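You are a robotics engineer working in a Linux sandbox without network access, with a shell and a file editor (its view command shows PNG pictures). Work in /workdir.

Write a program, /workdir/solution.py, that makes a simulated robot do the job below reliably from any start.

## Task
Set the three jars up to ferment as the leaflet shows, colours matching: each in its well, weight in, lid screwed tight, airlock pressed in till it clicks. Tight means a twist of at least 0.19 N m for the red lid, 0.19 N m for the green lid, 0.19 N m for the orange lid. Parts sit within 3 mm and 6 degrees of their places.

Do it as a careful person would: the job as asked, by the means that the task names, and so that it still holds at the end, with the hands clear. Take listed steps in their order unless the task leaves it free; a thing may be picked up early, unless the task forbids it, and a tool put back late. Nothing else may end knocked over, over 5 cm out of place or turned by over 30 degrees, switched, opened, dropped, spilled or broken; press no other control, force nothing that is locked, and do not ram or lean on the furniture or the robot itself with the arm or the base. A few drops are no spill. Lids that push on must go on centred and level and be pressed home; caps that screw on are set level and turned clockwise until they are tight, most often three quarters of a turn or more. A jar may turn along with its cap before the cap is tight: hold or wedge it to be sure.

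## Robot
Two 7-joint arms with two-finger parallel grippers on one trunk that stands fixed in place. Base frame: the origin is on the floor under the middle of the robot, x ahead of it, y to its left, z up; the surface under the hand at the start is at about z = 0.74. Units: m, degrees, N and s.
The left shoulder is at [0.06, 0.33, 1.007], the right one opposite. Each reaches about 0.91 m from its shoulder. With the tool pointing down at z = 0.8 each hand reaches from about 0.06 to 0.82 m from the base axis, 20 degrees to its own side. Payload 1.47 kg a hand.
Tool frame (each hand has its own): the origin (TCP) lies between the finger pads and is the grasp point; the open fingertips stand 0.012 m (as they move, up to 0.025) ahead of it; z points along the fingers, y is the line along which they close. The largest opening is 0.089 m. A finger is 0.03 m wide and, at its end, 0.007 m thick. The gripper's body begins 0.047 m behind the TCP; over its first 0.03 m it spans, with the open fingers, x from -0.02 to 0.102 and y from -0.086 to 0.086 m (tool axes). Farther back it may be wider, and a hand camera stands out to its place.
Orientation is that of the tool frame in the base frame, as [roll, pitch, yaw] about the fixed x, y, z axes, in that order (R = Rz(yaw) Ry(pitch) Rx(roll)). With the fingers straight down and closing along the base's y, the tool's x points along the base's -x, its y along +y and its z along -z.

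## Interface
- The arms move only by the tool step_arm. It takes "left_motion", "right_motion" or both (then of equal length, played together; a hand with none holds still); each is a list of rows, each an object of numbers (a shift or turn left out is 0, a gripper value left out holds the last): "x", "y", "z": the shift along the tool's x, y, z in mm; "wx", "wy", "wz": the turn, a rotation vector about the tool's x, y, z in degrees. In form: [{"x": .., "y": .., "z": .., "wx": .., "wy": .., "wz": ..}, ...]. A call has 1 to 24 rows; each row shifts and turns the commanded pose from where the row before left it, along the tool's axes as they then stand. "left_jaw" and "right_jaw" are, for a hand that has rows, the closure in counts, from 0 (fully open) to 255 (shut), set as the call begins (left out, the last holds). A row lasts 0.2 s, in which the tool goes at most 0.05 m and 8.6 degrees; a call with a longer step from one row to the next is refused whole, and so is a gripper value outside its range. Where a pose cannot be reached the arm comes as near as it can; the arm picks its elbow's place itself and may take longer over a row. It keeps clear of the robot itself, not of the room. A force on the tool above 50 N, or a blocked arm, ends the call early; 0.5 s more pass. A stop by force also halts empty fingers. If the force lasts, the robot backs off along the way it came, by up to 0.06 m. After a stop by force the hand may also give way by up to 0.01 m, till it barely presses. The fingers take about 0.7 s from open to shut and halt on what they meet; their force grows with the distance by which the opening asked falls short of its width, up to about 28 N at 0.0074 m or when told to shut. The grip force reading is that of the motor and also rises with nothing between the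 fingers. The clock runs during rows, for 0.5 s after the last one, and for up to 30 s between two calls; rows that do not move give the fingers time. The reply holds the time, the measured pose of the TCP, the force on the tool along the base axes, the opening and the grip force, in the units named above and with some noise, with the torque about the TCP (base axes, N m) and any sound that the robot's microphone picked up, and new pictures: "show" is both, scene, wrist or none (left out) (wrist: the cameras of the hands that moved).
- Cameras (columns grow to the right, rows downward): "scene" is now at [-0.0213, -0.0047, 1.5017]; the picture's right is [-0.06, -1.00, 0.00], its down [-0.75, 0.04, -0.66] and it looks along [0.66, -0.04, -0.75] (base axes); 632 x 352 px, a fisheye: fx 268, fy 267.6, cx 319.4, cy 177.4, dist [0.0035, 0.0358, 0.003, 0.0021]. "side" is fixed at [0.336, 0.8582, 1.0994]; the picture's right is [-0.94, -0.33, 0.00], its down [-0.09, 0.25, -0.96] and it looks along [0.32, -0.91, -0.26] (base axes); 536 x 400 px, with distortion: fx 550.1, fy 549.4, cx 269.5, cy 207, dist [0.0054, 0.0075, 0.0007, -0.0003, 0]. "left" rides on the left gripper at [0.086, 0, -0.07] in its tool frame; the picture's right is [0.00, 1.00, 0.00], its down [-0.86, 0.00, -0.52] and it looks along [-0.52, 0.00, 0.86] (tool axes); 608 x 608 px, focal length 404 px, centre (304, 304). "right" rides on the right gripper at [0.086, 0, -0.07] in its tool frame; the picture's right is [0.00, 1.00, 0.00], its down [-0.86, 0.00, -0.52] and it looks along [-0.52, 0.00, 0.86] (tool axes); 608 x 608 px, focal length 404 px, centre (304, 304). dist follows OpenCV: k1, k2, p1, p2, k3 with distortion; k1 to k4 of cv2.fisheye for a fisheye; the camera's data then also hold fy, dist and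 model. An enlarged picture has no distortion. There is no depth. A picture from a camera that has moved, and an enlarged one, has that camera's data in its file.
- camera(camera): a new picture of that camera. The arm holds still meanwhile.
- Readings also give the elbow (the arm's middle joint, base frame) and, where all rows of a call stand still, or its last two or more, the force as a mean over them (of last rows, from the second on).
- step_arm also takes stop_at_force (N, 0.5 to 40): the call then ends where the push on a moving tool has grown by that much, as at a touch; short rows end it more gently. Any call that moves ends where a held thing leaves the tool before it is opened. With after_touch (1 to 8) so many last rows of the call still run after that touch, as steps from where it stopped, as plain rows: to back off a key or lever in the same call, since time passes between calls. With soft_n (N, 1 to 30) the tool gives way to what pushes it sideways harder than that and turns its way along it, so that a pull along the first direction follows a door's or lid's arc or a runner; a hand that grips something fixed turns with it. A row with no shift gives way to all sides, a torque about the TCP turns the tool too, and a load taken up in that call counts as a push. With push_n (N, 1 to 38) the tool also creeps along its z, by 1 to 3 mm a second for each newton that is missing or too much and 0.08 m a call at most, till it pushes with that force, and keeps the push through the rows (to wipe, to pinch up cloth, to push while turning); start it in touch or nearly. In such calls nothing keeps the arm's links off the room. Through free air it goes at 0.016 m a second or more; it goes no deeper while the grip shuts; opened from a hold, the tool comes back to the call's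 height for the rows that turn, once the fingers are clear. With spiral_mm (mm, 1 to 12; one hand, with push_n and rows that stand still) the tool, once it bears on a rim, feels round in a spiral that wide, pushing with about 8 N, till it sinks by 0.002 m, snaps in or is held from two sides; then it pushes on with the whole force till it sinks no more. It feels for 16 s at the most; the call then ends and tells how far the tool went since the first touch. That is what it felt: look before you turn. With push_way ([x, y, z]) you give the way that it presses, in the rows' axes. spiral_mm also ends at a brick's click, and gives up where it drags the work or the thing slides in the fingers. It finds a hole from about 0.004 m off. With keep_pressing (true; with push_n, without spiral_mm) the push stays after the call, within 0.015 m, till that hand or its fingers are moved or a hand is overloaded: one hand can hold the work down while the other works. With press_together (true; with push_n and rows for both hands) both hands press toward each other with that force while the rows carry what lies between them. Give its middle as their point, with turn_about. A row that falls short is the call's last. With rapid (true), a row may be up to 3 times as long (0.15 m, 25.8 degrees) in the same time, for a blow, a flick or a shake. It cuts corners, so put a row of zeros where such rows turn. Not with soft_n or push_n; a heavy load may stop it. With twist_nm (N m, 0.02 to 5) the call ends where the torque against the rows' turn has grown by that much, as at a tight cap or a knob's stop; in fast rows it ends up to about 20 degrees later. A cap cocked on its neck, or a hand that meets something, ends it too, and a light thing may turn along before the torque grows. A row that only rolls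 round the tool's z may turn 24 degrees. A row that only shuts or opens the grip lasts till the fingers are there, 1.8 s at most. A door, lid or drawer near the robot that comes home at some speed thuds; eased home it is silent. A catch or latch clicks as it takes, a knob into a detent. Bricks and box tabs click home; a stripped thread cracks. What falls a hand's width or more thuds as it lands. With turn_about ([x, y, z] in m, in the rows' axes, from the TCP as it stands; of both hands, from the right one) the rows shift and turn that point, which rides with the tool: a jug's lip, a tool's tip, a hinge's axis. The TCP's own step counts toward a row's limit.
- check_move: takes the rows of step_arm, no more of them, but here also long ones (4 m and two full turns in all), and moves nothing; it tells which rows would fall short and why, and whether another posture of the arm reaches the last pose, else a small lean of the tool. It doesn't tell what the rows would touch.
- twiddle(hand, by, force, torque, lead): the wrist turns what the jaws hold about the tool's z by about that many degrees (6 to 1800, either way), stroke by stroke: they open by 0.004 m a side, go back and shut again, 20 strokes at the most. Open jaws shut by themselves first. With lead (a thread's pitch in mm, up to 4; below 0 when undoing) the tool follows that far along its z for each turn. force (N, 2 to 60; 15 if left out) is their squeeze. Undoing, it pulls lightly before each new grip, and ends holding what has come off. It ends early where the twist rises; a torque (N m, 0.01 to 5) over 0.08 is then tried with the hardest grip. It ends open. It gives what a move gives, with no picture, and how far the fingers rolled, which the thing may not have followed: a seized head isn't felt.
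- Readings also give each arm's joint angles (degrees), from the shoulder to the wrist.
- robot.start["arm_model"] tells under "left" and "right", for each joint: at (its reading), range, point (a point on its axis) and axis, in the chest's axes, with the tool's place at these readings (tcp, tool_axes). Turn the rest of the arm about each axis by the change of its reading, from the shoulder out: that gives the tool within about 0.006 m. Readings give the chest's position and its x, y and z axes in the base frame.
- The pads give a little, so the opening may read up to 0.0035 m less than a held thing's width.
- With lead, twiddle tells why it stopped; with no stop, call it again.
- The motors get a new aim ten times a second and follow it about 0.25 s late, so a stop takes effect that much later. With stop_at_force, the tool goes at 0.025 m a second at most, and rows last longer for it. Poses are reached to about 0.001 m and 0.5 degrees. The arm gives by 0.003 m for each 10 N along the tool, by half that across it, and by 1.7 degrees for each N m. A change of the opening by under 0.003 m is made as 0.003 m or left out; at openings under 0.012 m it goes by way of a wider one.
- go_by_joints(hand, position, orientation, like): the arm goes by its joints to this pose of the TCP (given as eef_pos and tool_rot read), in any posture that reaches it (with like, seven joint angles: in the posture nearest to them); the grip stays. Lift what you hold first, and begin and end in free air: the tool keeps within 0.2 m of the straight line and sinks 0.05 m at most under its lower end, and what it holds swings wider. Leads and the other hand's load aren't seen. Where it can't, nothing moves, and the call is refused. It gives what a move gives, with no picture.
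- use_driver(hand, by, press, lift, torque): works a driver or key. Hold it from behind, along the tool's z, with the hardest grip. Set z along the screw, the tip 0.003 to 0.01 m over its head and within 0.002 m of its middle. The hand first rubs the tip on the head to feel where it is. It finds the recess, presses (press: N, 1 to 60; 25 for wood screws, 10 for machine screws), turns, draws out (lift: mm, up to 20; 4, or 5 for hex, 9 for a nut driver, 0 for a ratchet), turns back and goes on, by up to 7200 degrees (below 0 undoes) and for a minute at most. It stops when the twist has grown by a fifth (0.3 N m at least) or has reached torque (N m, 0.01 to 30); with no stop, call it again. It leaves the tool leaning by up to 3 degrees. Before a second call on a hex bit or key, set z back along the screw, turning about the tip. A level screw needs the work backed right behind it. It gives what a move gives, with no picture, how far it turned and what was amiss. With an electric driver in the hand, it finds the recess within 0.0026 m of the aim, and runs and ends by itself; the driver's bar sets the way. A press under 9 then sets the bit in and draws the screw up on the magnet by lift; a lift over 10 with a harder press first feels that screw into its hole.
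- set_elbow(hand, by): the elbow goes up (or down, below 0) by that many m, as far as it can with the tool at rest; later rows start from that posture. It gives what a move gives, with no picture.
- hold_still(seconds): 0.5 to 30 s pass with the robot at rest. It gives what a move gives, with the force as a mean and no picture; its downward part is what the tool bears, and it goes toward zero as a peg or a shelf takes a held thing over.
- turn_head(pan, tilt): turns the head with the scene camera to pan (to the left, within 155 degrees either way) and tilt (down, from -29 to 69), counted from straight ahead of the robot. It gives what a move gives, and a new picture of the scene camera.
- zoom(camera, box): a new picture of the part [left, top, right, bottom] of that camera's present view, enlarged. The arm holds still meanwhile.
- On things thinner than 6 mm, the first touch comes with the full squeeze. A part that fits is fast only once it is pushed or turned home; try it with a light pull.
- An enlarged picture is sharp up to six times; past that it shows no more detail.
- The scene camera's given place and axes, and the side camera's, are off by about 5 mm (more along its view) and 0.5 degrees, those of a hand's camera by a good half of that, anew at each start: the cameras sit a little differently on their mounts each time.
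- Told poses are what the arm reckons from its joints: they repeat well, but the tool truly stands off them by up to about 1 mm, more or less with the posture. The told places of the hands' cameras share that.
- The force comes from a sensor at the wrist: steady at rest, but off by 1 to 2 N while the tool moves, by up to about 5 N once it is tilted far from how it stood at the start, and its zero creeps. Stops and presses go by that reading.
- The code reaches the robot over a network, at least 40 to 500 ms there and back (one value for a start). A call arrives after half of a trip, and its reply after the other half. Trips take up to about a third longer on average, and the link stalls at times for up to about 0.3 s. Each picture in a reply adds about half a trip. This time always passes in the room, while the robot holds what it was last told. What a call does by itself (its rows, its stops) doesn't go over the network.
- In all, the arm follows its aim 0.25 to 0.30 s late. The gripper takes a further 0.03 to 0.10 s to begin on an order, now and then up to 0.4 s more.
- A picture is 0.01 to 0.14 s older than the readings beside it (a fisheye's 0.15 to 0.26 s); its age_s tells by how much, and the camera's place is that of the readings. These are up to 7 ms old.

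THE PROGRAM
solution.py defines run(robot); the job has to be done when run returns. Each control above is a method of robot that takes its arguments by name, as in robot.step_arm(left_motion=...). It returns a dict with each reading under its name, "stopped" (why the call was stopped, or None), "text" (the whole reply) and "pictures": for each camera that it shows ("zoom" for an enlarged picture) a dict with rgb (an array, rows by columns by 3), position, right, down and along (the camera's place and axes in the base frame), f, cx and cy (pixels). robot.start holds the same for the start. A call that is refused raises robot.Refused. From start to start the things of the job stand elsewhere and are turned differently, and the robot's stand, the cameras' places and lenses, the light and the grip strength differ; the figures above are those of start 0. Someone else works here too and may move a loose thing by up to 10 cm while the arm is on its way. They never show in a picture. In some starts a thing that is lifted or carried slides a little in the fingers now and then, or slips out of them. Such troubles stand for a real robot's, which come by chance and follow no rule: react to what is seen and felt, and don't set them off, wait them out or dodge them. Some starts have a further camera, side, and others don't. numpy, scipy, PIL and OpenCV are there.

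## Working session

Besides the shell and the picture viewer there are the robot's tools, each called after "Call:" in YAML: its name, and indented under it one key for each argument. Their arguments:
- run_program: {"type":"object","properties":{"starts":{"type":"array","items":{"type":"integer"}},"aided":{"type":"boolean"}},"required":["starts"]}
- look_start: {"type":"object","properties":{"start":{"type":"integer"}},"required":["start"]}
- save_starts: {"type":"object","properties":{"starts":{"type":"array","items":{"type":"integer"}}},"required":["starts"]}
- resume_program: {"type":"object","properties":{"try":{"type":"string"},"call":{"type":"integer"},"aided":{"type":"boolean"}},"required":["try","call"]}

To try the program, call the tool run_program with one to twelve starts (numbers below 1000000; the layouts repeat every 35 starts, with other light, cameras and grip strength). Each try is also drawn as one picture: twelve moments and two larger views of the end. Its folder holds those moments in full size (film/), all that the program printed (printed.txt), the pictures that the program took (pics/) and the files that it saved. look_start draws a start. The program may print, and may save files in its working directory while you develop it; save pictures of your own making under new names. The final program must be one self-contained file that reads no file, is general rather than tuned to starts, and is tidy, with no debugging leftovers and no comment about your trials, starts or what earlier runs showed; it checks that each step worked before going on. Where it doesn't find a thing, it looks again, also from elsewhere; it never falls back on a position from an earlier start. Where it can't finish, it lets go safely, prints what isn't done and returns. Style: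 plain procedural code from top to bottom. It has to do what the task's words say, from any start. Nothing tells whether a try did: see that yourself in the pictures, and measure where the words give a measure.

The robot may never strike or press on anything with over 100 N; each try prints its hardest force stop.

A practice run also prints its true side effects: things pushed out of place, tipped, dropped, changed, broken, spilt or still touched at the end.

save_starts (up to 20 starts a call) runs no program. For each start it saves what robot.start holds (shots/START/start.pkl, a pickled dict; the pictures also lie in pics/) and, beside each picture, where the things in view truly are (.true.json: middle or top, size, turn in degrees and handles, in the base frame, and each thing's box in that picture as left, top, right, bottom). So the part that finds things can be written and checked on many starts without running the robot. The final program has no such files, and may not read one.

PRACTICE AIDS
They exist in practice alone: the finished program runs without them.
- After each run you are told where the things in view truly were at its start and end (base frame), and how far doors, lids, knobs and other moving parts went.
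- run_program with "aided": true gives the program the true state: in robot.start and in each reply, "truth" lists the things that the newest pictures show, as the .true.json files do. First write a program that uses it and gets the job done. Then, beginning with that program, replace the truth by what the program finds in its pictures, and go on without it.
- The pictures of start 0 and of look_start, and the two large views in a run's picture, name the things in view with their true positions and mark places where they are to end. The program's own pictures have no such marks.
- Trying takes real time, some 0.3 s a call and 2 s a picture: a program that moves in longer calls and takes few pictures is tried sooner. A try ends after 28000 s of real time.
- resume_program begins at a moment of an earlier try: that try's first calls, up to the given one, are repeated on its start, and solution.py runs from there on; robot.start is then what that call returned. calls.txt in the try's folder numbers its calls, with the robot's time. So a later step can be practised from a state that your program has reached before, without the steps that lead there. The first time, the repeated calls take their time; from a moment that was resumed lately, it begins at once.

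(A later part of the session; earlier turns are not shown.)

```bash
cd /workdir; ls; ls dev; cat dev/build.sh; wc -l dev/p*.py
```

```text
__pycache__
dev
log.txt
pics
runs
shots
solution.py
start0
adopt.py
base.py
build.sh
cal.pkl
col2.py
colors.py
data.py
dims.py
drops.py
e1.py
e10.py
e11.py
e12.py
e13.py
e14.py
e15.py
e16.py
e2.py
e3.py
e4.py
e5.py
e6.py
e7.py
e8.py
e9.py
ed.py
feel.py
feel2.py
final.py
h.sh
kin.py
lay.py
logger.py
m.png
mkres.py
mont.py
off.py
off2.py
old_p2.py
p1_motion.py
p2_vision.py
p3_finding.py
p4_handling.py
p5_steps.py
pic.py
prof.py
reg.py
res.py
short.py
slides.py
slips.py
stats.py
t.py
t1.py
t10.py
t11.py
t12.py
t13.py
t14.py
t15.py
t16.py
t17.py
t18.py
t19.py
t2.py
t20.py
t21.py
t22.py
t23.py
t24.py
t25.py
t26.py
t27.py
t28.py
t29.py
t3.py
t30.py
t31.py
t32.py
t33.py
t34.py
t35.py
t36.py
t37.py
t4.py
t5.py
t6.py
t7.py
t8.py
t9.py
tail.py
v0.py
v1.py
wdrift.py
what.py
woff.py
wrel.py
wrel2.py
#!/bin/bash
cd /workdir/dev
cat p1_motion.py p2_vision.py p3_finding.py p4_handling.py p5_steps.py > final.py
if [ "$1" = final ]; then cp final.py ../solution.py; else cat final.py logger.py tail.py $@ > ../solution.py; fi
python3 -m py_compile ../solution.py && wc -l ../solution.py
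  232 dev/p1_motion.py
  310 dev/p2_vision.py
  219 dev/p3_finding.py
  318 dev/p4_handling.py
  267 dev/p5_steps.py
   22 dev/pic.py
   36 dev/prof.py
 1404 total
```

```bash
cd /workdir/dev; cat p1_motion.py
```

```text
"""Sets three jars up to ferment: jars into their wells, then weights, lids and airlocks."""
import itertools
import math

import cv2
import numpy as np
from scipy.optimize import least_squares
from scipy.spatial.transform import Rotation

COLOURS = ("red", "green", "orange")
UP = np.array([0.0, 0.0, 1.0])

# The robot. A hand's attitude is its heading (where its camera side points) and its lean from
# straight down toward that heading, so the fingers always close along a level line.
SIDE = {"left": 1.0, "right": -1.0}
SHOULDER = {"left": np.array([0.06, 0.33, 1.007]), "right": np.array([0.06, -0.33, 1.007])}
OTHER = {"left": "right", "right": "left"}
TCP, CAMERA = np.zeros(3), np.array([0.086, 0.0, -0.07])
FULL_GAP = 0.089
# How far the aim of a pushing hand is shifted along x, y and z for each N that is amiss.
GIVE = np.array([0.0003, 0.0003, 0.0005])

# Heights above the table and sizes of the parts, in m.
TABLE = 0.74
BOARD_TOP, WELL_FLOOR, WELL_PITCH = 0.028, 0.008, 0.105
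JAR_HEIGHT, JAR_RADIUS, VEG_TOP = 0.108, 0.0315, 0.070
WEIGHT_HEIGHT, KNOB_WIDTH = 0.022, 0.014
LID_SKIRT, LID_HEIGHT, LID_RADIUS = 0.016, 0.020, 0.030
AIRLOCK_HEIGHT, AIRLOCK_FOOT = 0.083, 0.012
RIM = TABLE + WELL_FLOOR + JAR_HEIGHT

state = {}


class Trouble(Exception):
    """A step did not go as it should."""


def at(point, z):
    return np.array([point[0], point[1], z], float)


def apart(a, b):
    return math.hypot(a[0] - b[0], a[1] - b[1])


def way(degrees):
    return np.array([math.cos(math.radians(degrees)), math.sin(math.radians(degrees)), 0.0])


def wrap(degrees):
    return (degrees + 180.0) % 360.0 - 180.0


# ---------------------------------------------------------------------------------------- moving

def call(name, **given):
    try:
        reply = getattr(state["robot"], name)(**given)
    except state["robot"].Refused as refusal:
        raise Trouble(f"{name} was refused: {refusal}")
    if "left_eef_pos" in reply:
        state["reading"] = reply
    state["clicks"] += any(sound in reply["text"].partition("heard:")[2] for sound in ("snap", "click"))
    return reply


def reading(hand, name):
    return np.array(state["reading"][f"{hand}_{name}"], float)


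def measured(hand):
    return reading(hand, "eef_pos"), Rotation.from_euler("xyz", reading(hand, "tool_rot"), degrees=True).as_matrix()


def load(hand, point=TCP):
    """The force on the tool, and as a fourth value the twist about the upright line through a point of it."""
    force = reading(hand, "contact_force")
    torque = reading(hand, "wrist_torque") - np.cross(measured(hand)[1] @ point, force)
    return np.append(force, torque[2])


def attitude(heading, lean):
    return Rotation.from_euler("xyz", [180.0, -lean, heading], degrees=True).as_matrix()


def righting_lean(axis):
    """The lean at which this direction of the tool frame points up."""
    return math.degrees(math.atan2(axis[0], -axis[2]))


def bearing(hand, point):
    """The heading that points from the shoulder to the point."""
    return math.degrees(math.atan2(point[1] - SHOULDER[hand][1], point[0] - SHOULDER[hand][0]))


def in_reach(hand, tcp, heading, lean, limit=0.630):
    """Whether the wrist stays this near the shoulder."""
    z = attitude(heading, lean)[:, 2]
    to_shoulder = SHOULDER[hand] - (tcp - 0.247 * z)
    along = to_shoulder @ z
    return math.hypot(along, np.linalg.norm(to_shoulder - along * z) - 0.076) <= limit


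def way_in_reach(hand, *poses, limit=0.640):
    """Whether the straight moves through these poses, each of x, y, z, heading and lean, stay in reach."""
    between = np.concatenate([np.linspace(first, second, 8)[1:] for first, second in zip(poses, poses[1:])])
    return all(in_reach(hand, pose[:3], pose[3], pose[4], limit) for pose in between)


def least_lean(hand, tcp, off_heading=0.0, limit=0.630):
    for lean in range(60):
        if in_reach(hand, tcp, bearing(hand, tcp) + off_heading, lean, limit):
            return float(lean)
    raise Trouble("it is out of reach")


def fingertip(gap):
    """The middle between the fingertips in the tool frame: they advance as they close."""
    return np.array([0.0, 0.0, math.sqrt(0.055 ** 2 - (0.0355 - (FULL_GAP - gap) / 2) ** 2) - 0.030])


def place_of(hand, point=TCP):
    """Where a point of the tool frame is commanded to be."""
    aim = state[hand]
    return aim["position"] + aim["axes"] @ point


def follow_reading(hand, share):
    """Draws the record of the commanded pose toward the measured one."""
    aim = state[hand]
    position, axes = measured(hand)
    shift = position - aim["position"]
    turn = Rotation.from_matrix(axes @ aim["axes"].T).as_rotvec()
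    aim["position"] = aim["position"] + shift * (1.0 if np.linalg.norm(shift) > 0.0016 else share)
    turn = turn * (1.0 if np.linalg.norm(turn) > 0.012 else share)
    aim["axes"] = Rotation.from_rotvec(turn).as_matrix() @ aim["axes"]


def move(hand, goal, heading=None, lean=None, point=TCP, step=0.04, turn=7.0, gap=None, free=True, **options):
    """Takes a point of the tool frame straight to the goal. A free move has to arrive; any other may be stopped."""
    aim = state[hand]
    start, heading0, lean0 = place_of(hand, point), aim["heading"], aim["lean"]
    heading = heading0 if heading is None else heading
    lean = lean0 if lean is None else lean
    swing = math.hypot(heading - heading0, lean - lean0)
    length = np.linalg.norm(goal - start) + math.radians(swing) * np.linalg.norm(point)
    count = max(1, math.ceil(length / step), math.ceil(swing / turn))
    if gap is not None:
        options[f"{hand}_jaw"] = int(round(255 * (1 - gap / FULL_GAP)))

    def pose_at(share):
        h, l = heading0 + share * (heading - heading0), lean0 + share * (lean - lean0)
        axes = attitude(h, l)
        return {"position": start + share * (goal - start) - axes @ point, "axes": axes, "heading": h, "lean": l}

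    for first in range(0, count, 24):
        last, rows = min(first + 24, count), []
        for k in range(first, last):
            pose = pose_at((k + 1) / count)
            shift = aim["axes"].T @ (pose["position"] - aim["position"]) * 1000
            roll = Rotation.from_matrix(aim["axes"].T @ pose["axes"]).as_rotvec(degrees=True)
            rows.append(dict(zip(("x", "y", "z", "wx", "wy", "wz"), map(float, [*shift, *roll]))))
            aim = pose
        reply = call("step_arm", **{f"{hand}_motion": rows}, **options)
        position, axes = measured(hand)

        def miss(pose):
            off = Rotation.from_matrix(axes @ pose["axes"].T).magnitude()
            return np.linalg.norm(position - pose["position"]) + 0.1 * off

        short = miss(aim) > 0.008
        if reply["stopped"] or (short and free):
            aim = min((pose_at(s) for s in np.linspace(first / count, last / count, 200)), key=miss)
        state[hand] = aim
        if "now the measured one" in (reply["stopped"] or ""):
            follow_reading(hand, 1.0)
        elif free:
            follow_reading(hand, 0.2)
        if "left the tool" in (reply["stopped"] or ""):
            raise Trouble("it slipped out of the fingers")
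        if free and (reply["stopped"] or short):
            raise Trouble(f"the {hand} arm did not get through: {reply['stopped'] or 'out of reach'}")
        if reply["stopped"]:
            break
    return reply


def lower(hand, z, point, force, step=0.005, **options):
    """Lowers a point of the tool to a height, or until it meets something; gives the height reached."""
    move(hand, at(place_of(hand, point), z), point=point, step=step, free=False, stop_at_force=force, **options)
    return place_of(hand, point)[2]


def press(hand, zero, most, depth):
    """Presses down in small steps, giving way sideways, till it clicks, bears with so many N or has gone so deep."""
    clicks, floor, force = state["clicks"], place_of(hand)[2] - depth, load(hand) - zero
    while state["clicks"] == clicks and force[2] < most and place_of(hand)[2] > floor:
        move(hand, place_of(hand) + at(GIVE * force[:3], -0.002), step=0.0015, free=False)
        force = load(hand) - zero
    move(hand, measured(hand)[0], step=0.004, free=False)


def lift(hand, z, point=TCP, step=0.03, **options):
    return move(hand, at(place_of(hand, point), z), point=point, step=step, **options)


def set_gap(hand, gap, **options):
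    """Sets the fingers and gives the opening that they reach."""
    jaw = {f"{hand}_motion": [{"z": 0.0}] * 3, f"{hand}_jaw": int(round(255 * (1 - gap / FULL_GAP)))}
    call("step_arm", **jaw, **options)
    return float(reading(hand, "finger_gap"))


def swing_to(hand, position, heading, lean):
    """Goes by the joints into the plain elbow-up posture."""
    like = [-SIDE[hand] * bearing(hand, position), 0.0, 0.0, 110.0, 0.0, 70.0, 0.0]
    reply = call("go_by_joints", hand=hand, position=[float(v) for v in position],
                 orientation=[180.0, -float(lean), float(heading)], like=like)
    state[hand] = {"position": np.array(position, float), "axes": attitude(heading, lean), "heading": heading, "lean": lean}
    follow_reading(hand, 0.0)
    if reply["stopped"]:
        raise Trouble(f"the {hand} arm did not get through: {reply['stopped']}")


def travel(hand, goal, heading, lean, height, point=TCP, **options):
    """Up to a clear height, across, and down to the goal."""
    if place_of(hand, point)[2] < height - 0.003:
        lift(hand, height, point)
    move(hand, at(goal, max(height, goal[2])), heading, lean, point, **options)
    if goal[2] < height - 0.003:
        move(hand, goal, point=point)
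```

```bash
cd /workdir/dev; cat p2_vision.py
```

```text
# ---------------------------------------------------------------------------------------- seeing

# A thing is a dict of kind, colour, foot and axis. Its shape is a list of convex turned parts:
# (radius, height above the foot) pairs, and the look of that part, with {} for the thing's colour.
RING = [(0.0429, 0.0)], "{}"
BAND = [(0.032, 0.074), (0.032, 0.081)], "{} jar"
GLASS = [(0.0309, 0.005), (0.0309, 0.087), (0.0266, 0.108)], "grey"
DISC = [(0.0194, 0.0), (0.02055, 0.0012), (0.02055, 0.0088), (0.0194, 0.010)], "glass"
SKIRT = [(0.03025, 0.0), (0.03025, 0.0158)], "{}"
GROMMET = [(0.0104, 0.016), (0.0104, 0.020)], "dark"
CAP = [(0.0165, 0.075), (0.0165, 0.081), (0.0145, 0.083)], "{}"
SHAPE = {
    "well": [RING, ([(0.036, 0.0002)], None)],
    "jar": [([(0.026, 0.004), (0.026, 0.068)], "{} jar"), BAND],
    "mouth": [GLASS, ([(0.024, 0.070)], None)],
    "weight": [DISC, ([(0.007, 0.010), (0.007, 0.022)], "glass")],
    "lid": [SKIRT, GROMMET],
    "airlock": [CAP, ([(0.014, 0.038), (0.014, 0.075)], "white"), ([(0.008, 0.016), (0.008, 0.038)], "white"),
                ([(0.0045, 0.0), (0.0045, 0.016)], "white")],
}
EDGES = {"well": [RING], "jar": [BAND], "mouth": [GLASS], "weight": [DISC], "lid": [SKIRT, GROMMET], "airlock": [CAP]}
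OUTLINE_POINTS = 90
# The tilts at which a thing comes to rest, each with the height of its foot above the table.
RESTS = {
    "well": [(0, BOARD_TOP)],
    "jar": [(0, 0.0), (90, JAR_RADIUS)],
    "weight": [(0, 0.0), (90, 0.021), (139, 0.021), (180, 0.022)],
    "lid": [(0, 0.0), (90, LID_RADIUS), (180, 0.020)],
    "airlock": [(0, AIRLOCK_FOOT), (88, 0.014)],
}


def ramp(values, low, high):
    return np.clip((values - low) / (high - low), 0.0, 1.0)


def develop(taken, camera):
    """Adds to a picture how much each pixel has of each look, judged against the colour of the table."""
    picture = {key: np.array(taken[key], float) for key in ("position", "right", "down", "along", "f", "cx", "cy")}
    smooth = cv2.GaussianBlur(taken["rgb"].astype(np.float32), (0, 0), 0.8)
    if camera not in state["table"]:
        lit = smooth[smooth[..., 1] > 0.6 * np.median(smooth[..., 1])]
        blue = np.log((lit[:, 2] + 6) / (lit[:, 0] + 6))
        state["table"][camera] = np.median(lit[abs(blue - np.percentile(blue, 80)) < 0.12], 0)
    r, g, b = np.moveaxis(np.log((smooth + 6) / (state["table"][camera] + 6)), -1, 0)
    light, warm, yellow = g, r - g, g - b
    # Where the red channel is overexposed it is taken to be as strong as the rest of the hue suggests.
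    warm = warm + np.maximum(0.85 * yellow - warm, 0) * ramp(smooth[..., 0], 245, 252)
    picture["hue"] = smooth / state["table"][camera] @ np.array([[0, 1, 0], [0.3, -1, 1], [0, 0, -1]], np.float32)
    picture["shows"] = {
        "red": ramp(warm - yellow, 0.35, 0.75),
        "green": ramp(yellow - 1.5 * warm, 0.4, 0.8),
        "orange": ramp(np.minimum(warm, yellow + 0.05), 0.53, 0.66),
        "red jar": ramp(warm - yellow, 0.03, 0.18) * ramp(yellow - 0.15 * warm, 0.19, 0.12),
        "green jar": ramp(yellow, 0.17, 0.25) * ramp(yellow - warm, 0.02, 0.1) * ramp(warm, 0.37, 0.27),
        "orange jar": ramp(warm - 0.5 * yellow, 0.16, 0.3) * ramp(yellow - 0.15 * warm, 0.09, 0.16),
        "glass": ramp(yellow - warm, 0.04, 0.10) * ramp(yellow + np.maximum(warm, 0), 0.36, 0.27) * ramp(light, -0.65, -0.4),
        "grey": ramp(light, -0.1, -0.35) * ramp(warm, 0.5, 0.35) * ramp(yellow, 0.45, 0.3),
        "white": ramp(light, 0.0, 0.2) * ramp(warm, 0.03, 0.08) * ramp(warm + yellow, 0.75, 0.55),
        "dark": ramp(np.maximum(r, g), -0.15, -0.6),
    }
    return picture


def remounted(picture, mount):
    """The picture with its camera shifted and turned, in the camera's own axes."""
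    axes = np.stack([picture["right"], picture["down"], picture["along"]], 1)
    right, down, along = (axes @ Rotation.from_rotvec(mount[3:]).as_matrix()).T
    return dict(picture, position=picture["position"] + axes @ mount[:3], right=right, down=down, along=along)


def project(picture, points):
    ray = points - picture["position"]
    flat = np.stack([ray @ picture["right"], ray @ picture["down"]], -1) / np.maximum(ray @ picture["along"], 0.02)[..., None]
    return flat * picture["f"] + [picture["cx"], picture["cy"]]


def in_view(picture, pixels, margin):
    return ((pixels > margin) & (pixels < np.array(picture["hue"].shape[1::-1]) - margin)).all(-1)


def sample(image, pixels):
    return cv2.remap(image, (pixels - 0.5).astype(np.float32), None, cv2.INTER_LINEAR)


def across(axis):
    """Two unit vectors square to the axis and to each other."""
    first = np.cross(axis, [0.6, 0.8, 0.01] if abs(axis[2]) > 0.5 else UP)
    first /= np.linalg.norm(first)
    return np.array([first, np.cross(axis, first)])


def surface(thing, profile, count=72):
    angles = np.arange(count) * 2 * np.pi / count
    outward = np.stack([np.cos(angles), np.sin(angles)], 1) @ across(thing["axis"])
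    return np.concatenate([thing["foot"] + height * thing["axis"] + radius * outward for radius, height in profile])


def middle(thing):
    """The middle of a thing's main part."""
    return thing["foot"] + thing["axis"] * np.mean([height for _, height in SHAPE[thing["kind"]][0][0]])


def upright(thing):
    return thing["axis"][2] > math.cos(math.radians(5))


def rings(thing):
    """The thing's outer shape as (radius, height) pairs."""
    if thing["kind"] == "jar":
        return [(JAR_RADIUS, 0.0), (JAR_RADIUS, 0.044), (JAR_RADIUS, 0.087), (0.027, JAR_HEIGHT)]
    return [ring for profile, _ in SHAPE[thing["kind"]] for ring in profile]


def hull(thing):
    return surface(thing, rings(thing), 16)


def likeness(picture, thing, shifts):
    """How well the picture shows the thing, from 0 to 1, at each of these shifts of its place."""
    centre = project(picture, middle(thing))
    spots = project(picture, middle(thing) + shifts)
    if not in_view(picture, spots, -40).any():
        return np.zeros(len(shifts))
    pieces = []
    for part in SHAPE[thing["kind"]]:
        points, look = surface(thing, part[0], 24), part[1] and part[1].format(thing["colour"])
        staves = [points[[k, (k + 1) % 24, 24 + k, 24 + (k + 1) % 24]] for k in range(24)] if part is BAND else [points]
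        pieces += [(points.mean(0) @ (picture["position"] - middle(thing)), project(picture, stave) - centre, look) for stave in staves]
    looks = list(dict.fromkeys([None] + [look for _, _, look in pieces]))
    size = max(np.abs(corners).max() for _, corners, _ in pieces)
    scale = min(1.0, 40 / size)
    border = int(size * scale / 6) + 2
    half = int(size * scale) + border + 1
    drawing = np.zeros((2 * half + 1, 2 * half + 1), np.uint8)
    for _, corners, look in sorted(pieces, key=lambda piece: piece[0]):
        cv2.fillConvexPoly(drawing, cv2.convexHull(np.round((corners * scale + half) * 16).astype(np.int32)), looks.index(look), shift=4)
    spots = np.clip(spots, -200, 850) * scale
    corner = spots.min(0) - half - 1
    window = np.array([[scale, 0, scale / 2 - corner[0]], [0, scale, scale / 2 - corner[1]]])
    extent = tuple(int(v) for v in spots.max(0) - corner + half + 3)
    answers = []
    for number, look in enumerate(looks):
        inside = (drawing == number).astype(np.float32)
        if look and inside.sum() > 0.04 * np.count_nonzero(drawing):
            around = cv2.dilate(inside, cv2.getStructuringElement(cv2.MORPH_ELLIPSE, (2 * border + 1,) * 2)) - inside
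            seen = cv2.warpAffine(picture["shows"][look], window, extent)
            answers.append(cv2.matchTemplate(seen, inside / inside.sum() - around / around.sum(), cv2.TM_CCORR))
    return sample(np.mean(answers[:1] + answers, 0), (spots - corner - half + 0.5)[:, None])[:, 0]


def grid(half, step, axes=np.eye(3)[:2]):
    line = np.arange(-round(half / step), round(half / step) + 1) * step
    return np.stack(np.meshgrid(*[line] * len(axes)), -1).reshape(-1, len(axes)) @ axes


def search(pictures, poses, shifts):
    """The pose, with one of the shifts, that the pictures show best. It comes with its score."""
    best = None
    for pose in poses:
        scores = np.mean([likeness(picture, pose, shifts) for picture in pictures], 0) * (1.0 if upright(pose) else 0.85)
        if best is None or scores.max() > best["score"]:
            best = dict(pose, foot=pose["foot"] + shifts[scores.argmax()], score=float(scores.max()))
    return best


def posed(thing, place, axis):
    """The thing with the middle of its main part at this place."""
    thing = dict(thing, axis=axis)
    return dict(thing, foot=thing["foot"] + place - middle(thing))


def seen_at(picture, pixel, z):
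    """The point at this height that a pixel shows."""
    ray = picture["along"] + (pixel - [picture["cx"], picture["cy"]]) / picture["f"] @ [picture["right"], picture["down"]]
    return picture["position"] + ray * (z - picture["position"][2]) / ray[2]


def resting_poses(thing, picture, pixel, rests, floor=TABLE, step=20):
    """The thing in each of these rests and in every direction, at this spot of the picture."""
    poses = []
    for tilt, height in rests:
        for heading in range(0, 360, step) if tilt % 180 else [0]:
            axis = UP * math.cos(math.radians(tilt)) + way(heading) * math.sin(math.radians(tilt))
            z = middle(dict(thing, foot=UP * (floor + height), axis=axis))[2]
            poses.append(posed(thing, seen_at(picture, pixel, z), axis))
    return poses


def on_table(point):
    return 0.27 < point[0] < 1.02 and abs(point[1]) < 0.66


def pixels_per_metre(picture):
    return picture["f"] / (picture["position"][2] - TABLE)


def papers(picture):
    """The outlines of the large white patches."""
    outlines = cv2.findContours((picture["shows"]["white"] > 0.5).astype(np.uint8), cv2.RETR_EXTERNAL, cv2.CHAIN_APPROX_NONE)[0]
    return [outline for outline in outlines if cv2.contourArea(outline) > (0.07 * pixels_per_metre(picture)) ** 2]


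def covered(picture, outlines, margin):
    """A mask of the outlines' hulls, widened by so many m on the table."""
    mask = np.zeros(picture["hue"].shape[:2], np.float32)
    for outline in outlines:
        corners = cv2.convexHull(outline.astype(np.int32))
        cv2.fillConvexPoly(mask, corners, 1.0)
        cv2.polylines(mask, [corners], True, 1.0, 1 + int(2 * margin * pixels_per_metre(picture)))
    return mask


def sightings(picture, thing, others):
    """The places where the picture shows something like the thing, other than known things and the leaflet's drawings."""
    known = covered(picture, [project(picture, hull(other)) for other in others], 0.0)
    paper = covered(picture, papers(picture), 0.006)
    reach, found = int(0.02 * pixels_per_metre(picture)), []
    crowd = cv2.GaussianBlur(picture["shows"][SHAPE[thing["kind"]][0][1].format(thing["colour"])] * (1 - known), (0, 0), reach / 2)
    peaks = (crowd > 0.06) & (crowd >= cv2.dilate(crowd, np.ones((2 * reach + 1,) * 2, np.uint8)))
    for pixel, rest in itertools.product(cv2.connectedComponentsWithStats(peaks.astype(np.uint8))[3][1:], RESTS[thing["kind"]]):
        poses = resting_poses(thing, picture, pixel, [rest])
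        if not on_table(poses[0]["foot"]):
            continue
        pose = search([picture], poses, grid(0.048 if thing["kind"] == "well" else 0.03, 0.002))
        if pose["score"] > 0.25:
            pose = search([picture], resting_poses(thing, picture, project(picture, middle(pose)), [rest]), grid(0.012, 0.001))
            spots = project(picture, np.array([[middle(pose), at(pose["foot"], TABLE + 0.01)]]))
            if pose["score"] > 0.35 and sample(known, spots)[0, 0] + sample(paper, spots)[0, 1] < 0.5:
                found.append(pose)
    return found


def find_edges(picture, thing, part, reach):
    """Pairs points of a part's outline with the edges that lie within so many pixels across it."""
    points = surface(thing, part[0])
    corners = cv2.convexHull(project(picture, points).astype(np.float32), returnPoints=False)[:, 0]
    loop = points[np.append(corners, corners[0])]
    run = np.append(0, np.cumsum(np.linalg.norm(np.diff(project(picture, loop), axis=0), axis=1)))
    points = np.stack([np.interp(np.arange(OUTLINE_POINTS) * run[-1] / OUTLINE_POINTS, run, column) for column in loop.T], 1)
    pixels = project(picture, points)
    normals = (np.roll(pixels, -1, 0) - np.roll(pixels, 1, 0)) @ [[0, -1], [1, 0]]
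    normals /= np.linalg.norm(normals, axis=1, keepdims=True)
    steps = np.arange(-reach - 3, reach + 3.1, 0.5)
    lines = pixels[:, None] + steps[:, None] * normals[:, None]
    hues, own = sample(picture["hue"], lines), sample(picture["shows"][part[1].format(thing["colour"])], lines)
    change = np.linalg.norm(hues[:, 7:-3] - hues[:, 3:-7], axis=2)
    ends = own[:, :-10] - own[:, 10:]
    rows = np.arange(OUTLINE_POINTS)
    best = 1 + (change * (0.1 + np.maximum(ends, 0)))[:, 1:-1].argmax(1)
    for _ in range(2):
        best = np.clip(best + np.argmax([change[rows, best + k] for k in (-1, 0, 1)], 0) - 1, 1, change.shape[1] - 2)
    before, peak, after = (change[rows, best + k] for k in (-1, 0, 1))
    fine = 0.5 * (before - after) / np.minimum(before + after - 2 * peak, -1e-6)
    edges = pixels + (steps[best + 5] + 0.5 * np.clip(fine, -1, 1))[:, None] * normals
    clear = in_view(picture, pixels, reach + 4) & (peak > 0.025) & (peak >= np.maximum(before, after)) & (ends[rows, best] > 0.15)
    return points[clear], normals[clear], edges[clear]


def fit(pictures, thing, turns=(), reaches=(10, 5, 2)):
    """Shifts and turns the thing till its outline lies on the pictures' edges. Support is the share of it that does."""
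    turns = 30 * np.reshape(turns, (-1, 3))
    for reach in reaches:
        pairs = [(picture, *find_edges(picture, thing, part, reach)) for picture in pictures for part in EDGES[thing["kind"]]]
        if sum(len(points) for _, points, _, _ in pairs) < 12:
            return dict(thing, support=0.0)
        centre = middle(thing)

        def misses(change):
            return np.concatenate([
                ((project(picture, points + change[:3] + np.cross(change[3:] @ turns, points - centre)) - edges) * normals).sum(1)
                for picture, points, normals, edges in pairs])

        solved = least_squares(misses, np.zeros(3 + len(turns)), loss="cauchy", f_scale=reach / 6, x_scale=0.001)
        thing = posed(thing, centre + solved.x[:3], Rotation.from_rotvec(solved.x[3:] @ turns).apply(thing["axis"]))
    return dict(thing, support=np.count_nonzero(abs(solved.fun) < 0.8) / OUTLINE_POINTS / len(pairs))


def refind(picture, thing, spread):
    """The thing as the picture shows it, within so many m of where it is thought to be."""
    pose = search([picture], [thing], grid(spread, 0.001))
    return max((fit([picture], pose, (), reaches) for reaches in ((10, 5, 2), (4, 2))), key=lambda fitted: fitted["support"])


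def levelled(picture, thing, z):
    """The thing moved along the line of sight till its foot is at this height."""
    place = seen_at(picture, project(picture, middle(thing)), middle(thing)[2] + z - thing["foot"][2])
    return posed(thing, place, thing["axis"])


def afloat(thing):
    """How far the thing's lowest point is from a surface that could bear it."""
    floors = np.array([0.0, BOARD_TOP, {"jar": WELL_FLOOR, "airlock": AIRLOCK_FOOT}.get(thing["kind"], 0.0)])
    return np.abs(hull(thing)[:, 2].min() - TABLE - floors).min()


def study(pictures, thing):
    """Works out from two views how a thing lies that is not plainly upright."""
    pixel, found = project(pictures[0], middle(thing)), []
    for floor in (TABLE, TABLE + BOARD_TOP):
        for rest in RESTS[thing["kind"]]:
            pose = search(pictures, resting_poses(thing, pictures[0], pixel, [rest], floor, 10), grid(0.012, 0.001))
            found.append((pose["score"], pose))
            for turns, doubt in (((), 0.0), (across(pose["axis"]), 0.04)):
                fitted = search(pictures, [fit(pictures, pose, turns, (12, 8, 5, 2))], np.zeros((1, 3)))
                found.append((fitted["score"] + 0.3 * fitted["support"] - doubt - 20 * max(afloat(fitted) - 0.003, 0), fitted))
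    pose = max(found, key=lambda pair: pair[0])[1]
    return levelled(pictures[0], pose, pose["foot"][2] + max(0.0, TABLE - hull(pose)[:, 2].min()))
```

```bash
cd /workdir/dev; cat p3_finding.py
```

```text
# --------------------------------------------------------------------------------------- finding

HEAD_TILES = ([145, 110, 335, 255], [305, 110, 495, 255])
# The support from which a fit is believed: of a thing that is partly hidden, and of one in plain view.
LIKELY, SURE = 0.4, 0.6


def new_thing(kind, colour):
    return {"kind": kind, "colour": colour, "foot": np.zeros(3), "axis": UP, "lost": True, "placed": False,
            "missed": [], "tried": []}


def known(but=None):
    return [thing for thing in state["things"].values() if not thing["lost"] and thing is not but]


def well_of(thing):
    return state["wells"][thing["colour"]]["foot"]


def ceiling():
    """The height at which the TCP of an empty hand passes over everything."""
    return max([state["top"]] + [hull(thing)[:, 2].max() for thing in known(state["held"])]) + 0.042


def parking(hand):
    return np.array([0.42, 0.60 * SIDE[hand], 1.0])


def fly(hand, tcp, heading, lean, **options):
    """Takes an empty hand over everything to a place, drawing it in on the way where its reach requires that."""
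    aim, height = state[hand], ceiling()
    start = np.array([*aim["position"][:2], max(aim["position"][2], height), aim["heading"], aim["lean"]])
    end = np.array([*tcp[:2], max(tcp[2], height), heading, lean])
    via = (start + end) / 2
    if not way_in_reach(hand, start, end):
        for _ in range(5):
            via[:3] -= 0.04 * way(bearing(hand, via))
            if way_in_reach(hand, start, via, end):
                break
        travel(hand, via[:3], via[3], via[4], height, **options)
    travel(hand, tcp, heading, lean, height, **options)


def turned_over(hand):
    """Whether the wrist has come to bend the other way, in which posture the arm reaches less far."""
    joints = reading(hand, "joint angles")
    return joints[5] < -25 or abs(joints[4]) > 135


def park(hand):
    """Takes the hand out of the way, and the arm back into its plain posture."""
    place = parking(hand)
    if np.linalg.norm(place_of(hand) - place) > 0.02:
        fly(hand, place, bearing(hand, place), 0.0, step=0.045)
    if turned_over(hand) or abs(reading(hand, "joint angles")[0]) > 90:
        swing_to(hand, place, bearing(hand, place), 0.0)


def go_over(hand, tcp, heading, lean, **options):
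    """Makes this hand the working one, with the other out of the way, and takes it to a place."""
    park(OTHER[hand])
    state["hand"] = hand
    if turned_over(hand):
        park(hand)
    fly(hand, tcp, heading, lean, **options)


def photograph(hand):
    return remounted(develop(call("camera", camera=hand)["pictures"][hand], hand), state["mount"][hand])


def look_at(hand, place, aside=0.0):
    """A picture of a place and of a good 0.1 m around it."""
    heading = bearing(hand, place)
    tcp = at(SHOULDER[hand], ceiling()) + min(apart(SHOULDER[hand], place), 0.78) * way(heading) + aside * way(heading + 90)
    go_over(hand, tcp, bearing(hand, tcp), max(15.0, least_lean(hand, tcp)), gap=FULL_GAP)
    return photograph(hand)


def overlook(hand, place):
    """A picture from straight above a place."""
    camera, heading = at(place, ceiling() + 0.088), bearing(hand, place)
    lean = max(12.0, least_lean(hand, camera - attitude(heading, 12.0) @ CAMERA))
    go_over(hand, camera - attitude(heading, lean) @ CAMERA, heading, lean)
    return photograph(hand)


def outlooks():
    """Sets of pictures that cover the table, each from other places: from the head, then from the hands."""
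    for pan in (0, 30, -30):
        for hand in SIDE:
            park(hand)
        call("turn_head", pan=pan, tilt=48)
        tiles = [develop(call("zoom", camera="scene", box=box)["pictures"]["zoom"], "scene") for box in HEAD_TILES]
        yield [dict(tile, position=tile["position"] + state["head shift"]) for tile in tiles]
    for hand in SIDE:
        yield [look_at(hand, (x, y * SIDE[hand])) for x, y in ((0.5, 0.45), (0.78, 0.45), (0.78, 0.12), (0.5, 0.12))]


def credit(pose):
    """A sighting's score, less where it was sought in vain before, and for a jar on the board, whose wood is alike."""
    misses = sum(apart(middle(pose), place) < 0.04 for place in pose["missed"])
    on_board = pose["kind"] == "jar" and any(apart(middle(pose), well["foot"]) < 0.08 for well in state["wells"].values())
    return pose["score"] * 0.6 ** misses * (0.7 if on_board else 1.0)


def notice(pictures, thing, within=math.inf, least=0.3):
    """Takes the best sighting, within so many m of where the thing was, for its pose. Tells whether there is one."""
    found = [pose for picture in pictures for pose in sightings(picture, thing, known(thing))
             if credit(pose) > least and apart(middle(pose), middle(thing)) < within]
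    if found:
        thing.update(max(found, key=credit), lost=False)
    return bool(found)


def leaflet_discs(picture):
    """Upright cylinders that hold the leaflet, which leans back from its lower edge."""
    mask = covered(picture, papers(picture), 0.0)
    edge = [seen_at(picture, np.array([column, np.flatnonzero(mask[:, column])[-1]]), TABLE)
            for column in np.flatnonzero(mask.any(0))[::20]]
    return [(x + back, y, 0.02, TABLE + 1.4 * back) for x, y, _ in edge if x > 0.78 for back in (0.03, 0.07, 0.11, 0.15)]


def survey():
    """Finds the wells, then the parts, the plainest kinds first so that they are not taken for others."""
    wells = state["wells"].values()
    for number, pictures in enumerate(outlooks()):
        if number == 0:
            state["fixtures"] = [disc for picture in pictures for disc in leaflet_discs(picture)]
        for thing in [*wells, *state["things"].values()]:
            if thing["lost"]:
                notice(pictures, thing)
        if not any(thing["lost"] for thing in [*wells, *state["things"].values()]):
            break
    if any(well["lost"] for well in wells):
        raise Trouble("the wells are nowhere to be seen")
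    weights = sorted((state["things"]["weight", colour] for colour in COLOURS), key=lambda weight: apart(weight["foot"], SHOULDER["right"]))
    for weight, colour in zip(weights, COLOURS[::-1]):
        state["things"]["weight", colour] = dict(weight, colour=colour)


def calibrate(hand):
    """Works out from several views of the wells' rings where they are and how the hand's camera sits on its mount."""
    wells = [state["wells"][colour] for colour in COLOURS]
    centre = at(wells[1]["foot"], 0.97) + [-0.075, 0.03 * SIDE[hand], 0.0]
    seen = []
    for aside, turn, lean in ((0.12, 0, 15), (0, -120, 0), (0, 0, 0), (0, 120, 0)):
        go_over(hand, centre + [0.0, aside * SIDE[hand], 0.0], bearing(hand, centre) + turn, lean, turn=8.4)
        picture = photograph(hand)
        found = [refind(picture, well, 0.035) for well in wells]
        seen += [(picture, k, project(picture, ring["foot"])) for k, ring in enumerate(found) if ring["support"] > SURE]
    if len(seen) < 6:
        raise Trouble("the wells are not seen well enough")

    def centres(guess):
        return [at(guess[6:], TABLE + BOARD_TOP) + k * WELL_PITCH * way(guess[8]) for k in (-1, 0, 1)]

    def misses(guess):
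        return np.concatenate([project(remounted(picture, guess[:6]), centres(guess)[k]) - pixel for picture, k, pixel in seen])

    x, y, _ = wells[2]["foot"] - wells[0]["foot"]
    first = [0, 0, 0, 0, 0, 0, *wells[1]["foot"][:2], math.degrees(math.atan2(y, x))]
    solved = least_squares(misses, first, x_scale=[0.001] * 3 + [0.005] * 3 + [0.001, 0.001, 1], loss="soft_l1", f_scale=0.5).x
    state["mount"][hand] = solved[:6]
    shift = centres(solved)[1] - wells[1]["foot"]
    state["head shift"] = state["head shift"] + shift
    state["fixtures"] = [(x + shift[0], y + shift[1], radius, top) for x, y, radius, top in state["fixtures"]]
    for thing in known():
        thing["foot"] = thing["foot"] + shift
    for well, place in zip(wells, centres(solved)):
        well["foot"] = place


def keep_track(picture, but):
    """Brings the places of the other loose things in the picture up to date."""
    for thing in known(but):
        if not thing["placed"] and in_view(picture, project(picture, middle(thing)), 40):
            pose = search([picture], [thing], grid(0.02, 0.001))
            if pose["score"] > 0.45:
                thing.update(pose)
            else:
                notice([picture], thing, 0.13, 0.5)


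def locate(hand, thing):
    """Looks at the thing from near by, from two more sides unless it plainly stands upright. Tells whether it is there."""
    picture, before = look_at(hand, middle(thing)), thing["axis"]
    if notice([picture], thing, 0.16):
        keep_track(picture, thing)
        pose = fit([picture], thing)
        plain = pose["support"] > (LIKELY if thing["kind"] == "jar" else SURE)
        if plain and upright(thing) and abs(pose["foot"][2] - thing["foot"][2]) < 0.008:
            thing.update(levelled(picture, pose, thing["foot"][2]))
            return True
        pose = study([look_at(hand, middle(thing), aside) for aside in (0.05, -0.05)], thing)
        if thing["kind"] == "lid" and abs(before[2]) < 0.3 and pose["axis"] @ before < -0.7:
            # On its edge a lid looks much the same both ways round, so it is taken to face as it did.
            pose = posed(pose, middle(pose), -pose["axis"])
        if max(pose["score"], pose["support"]) > 0.35:
            thing.update(pose)
            return True
    thing["missed"].append(middle(thing))
    thing["lost"] = True
    return False


def find(thing):
    """Looks for the thing where it was last, and then all over the table."""
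    if not thing["lost"] and locate(taker(thing), thing):
        return
    for pictures in outlooks():
        for _ in range(2):
            if notice(pictures, thing) and locate(taker(thing), thing):
                return
    thing["missed"] = []
    raise Trouble("it is nowhere to be seen")
```

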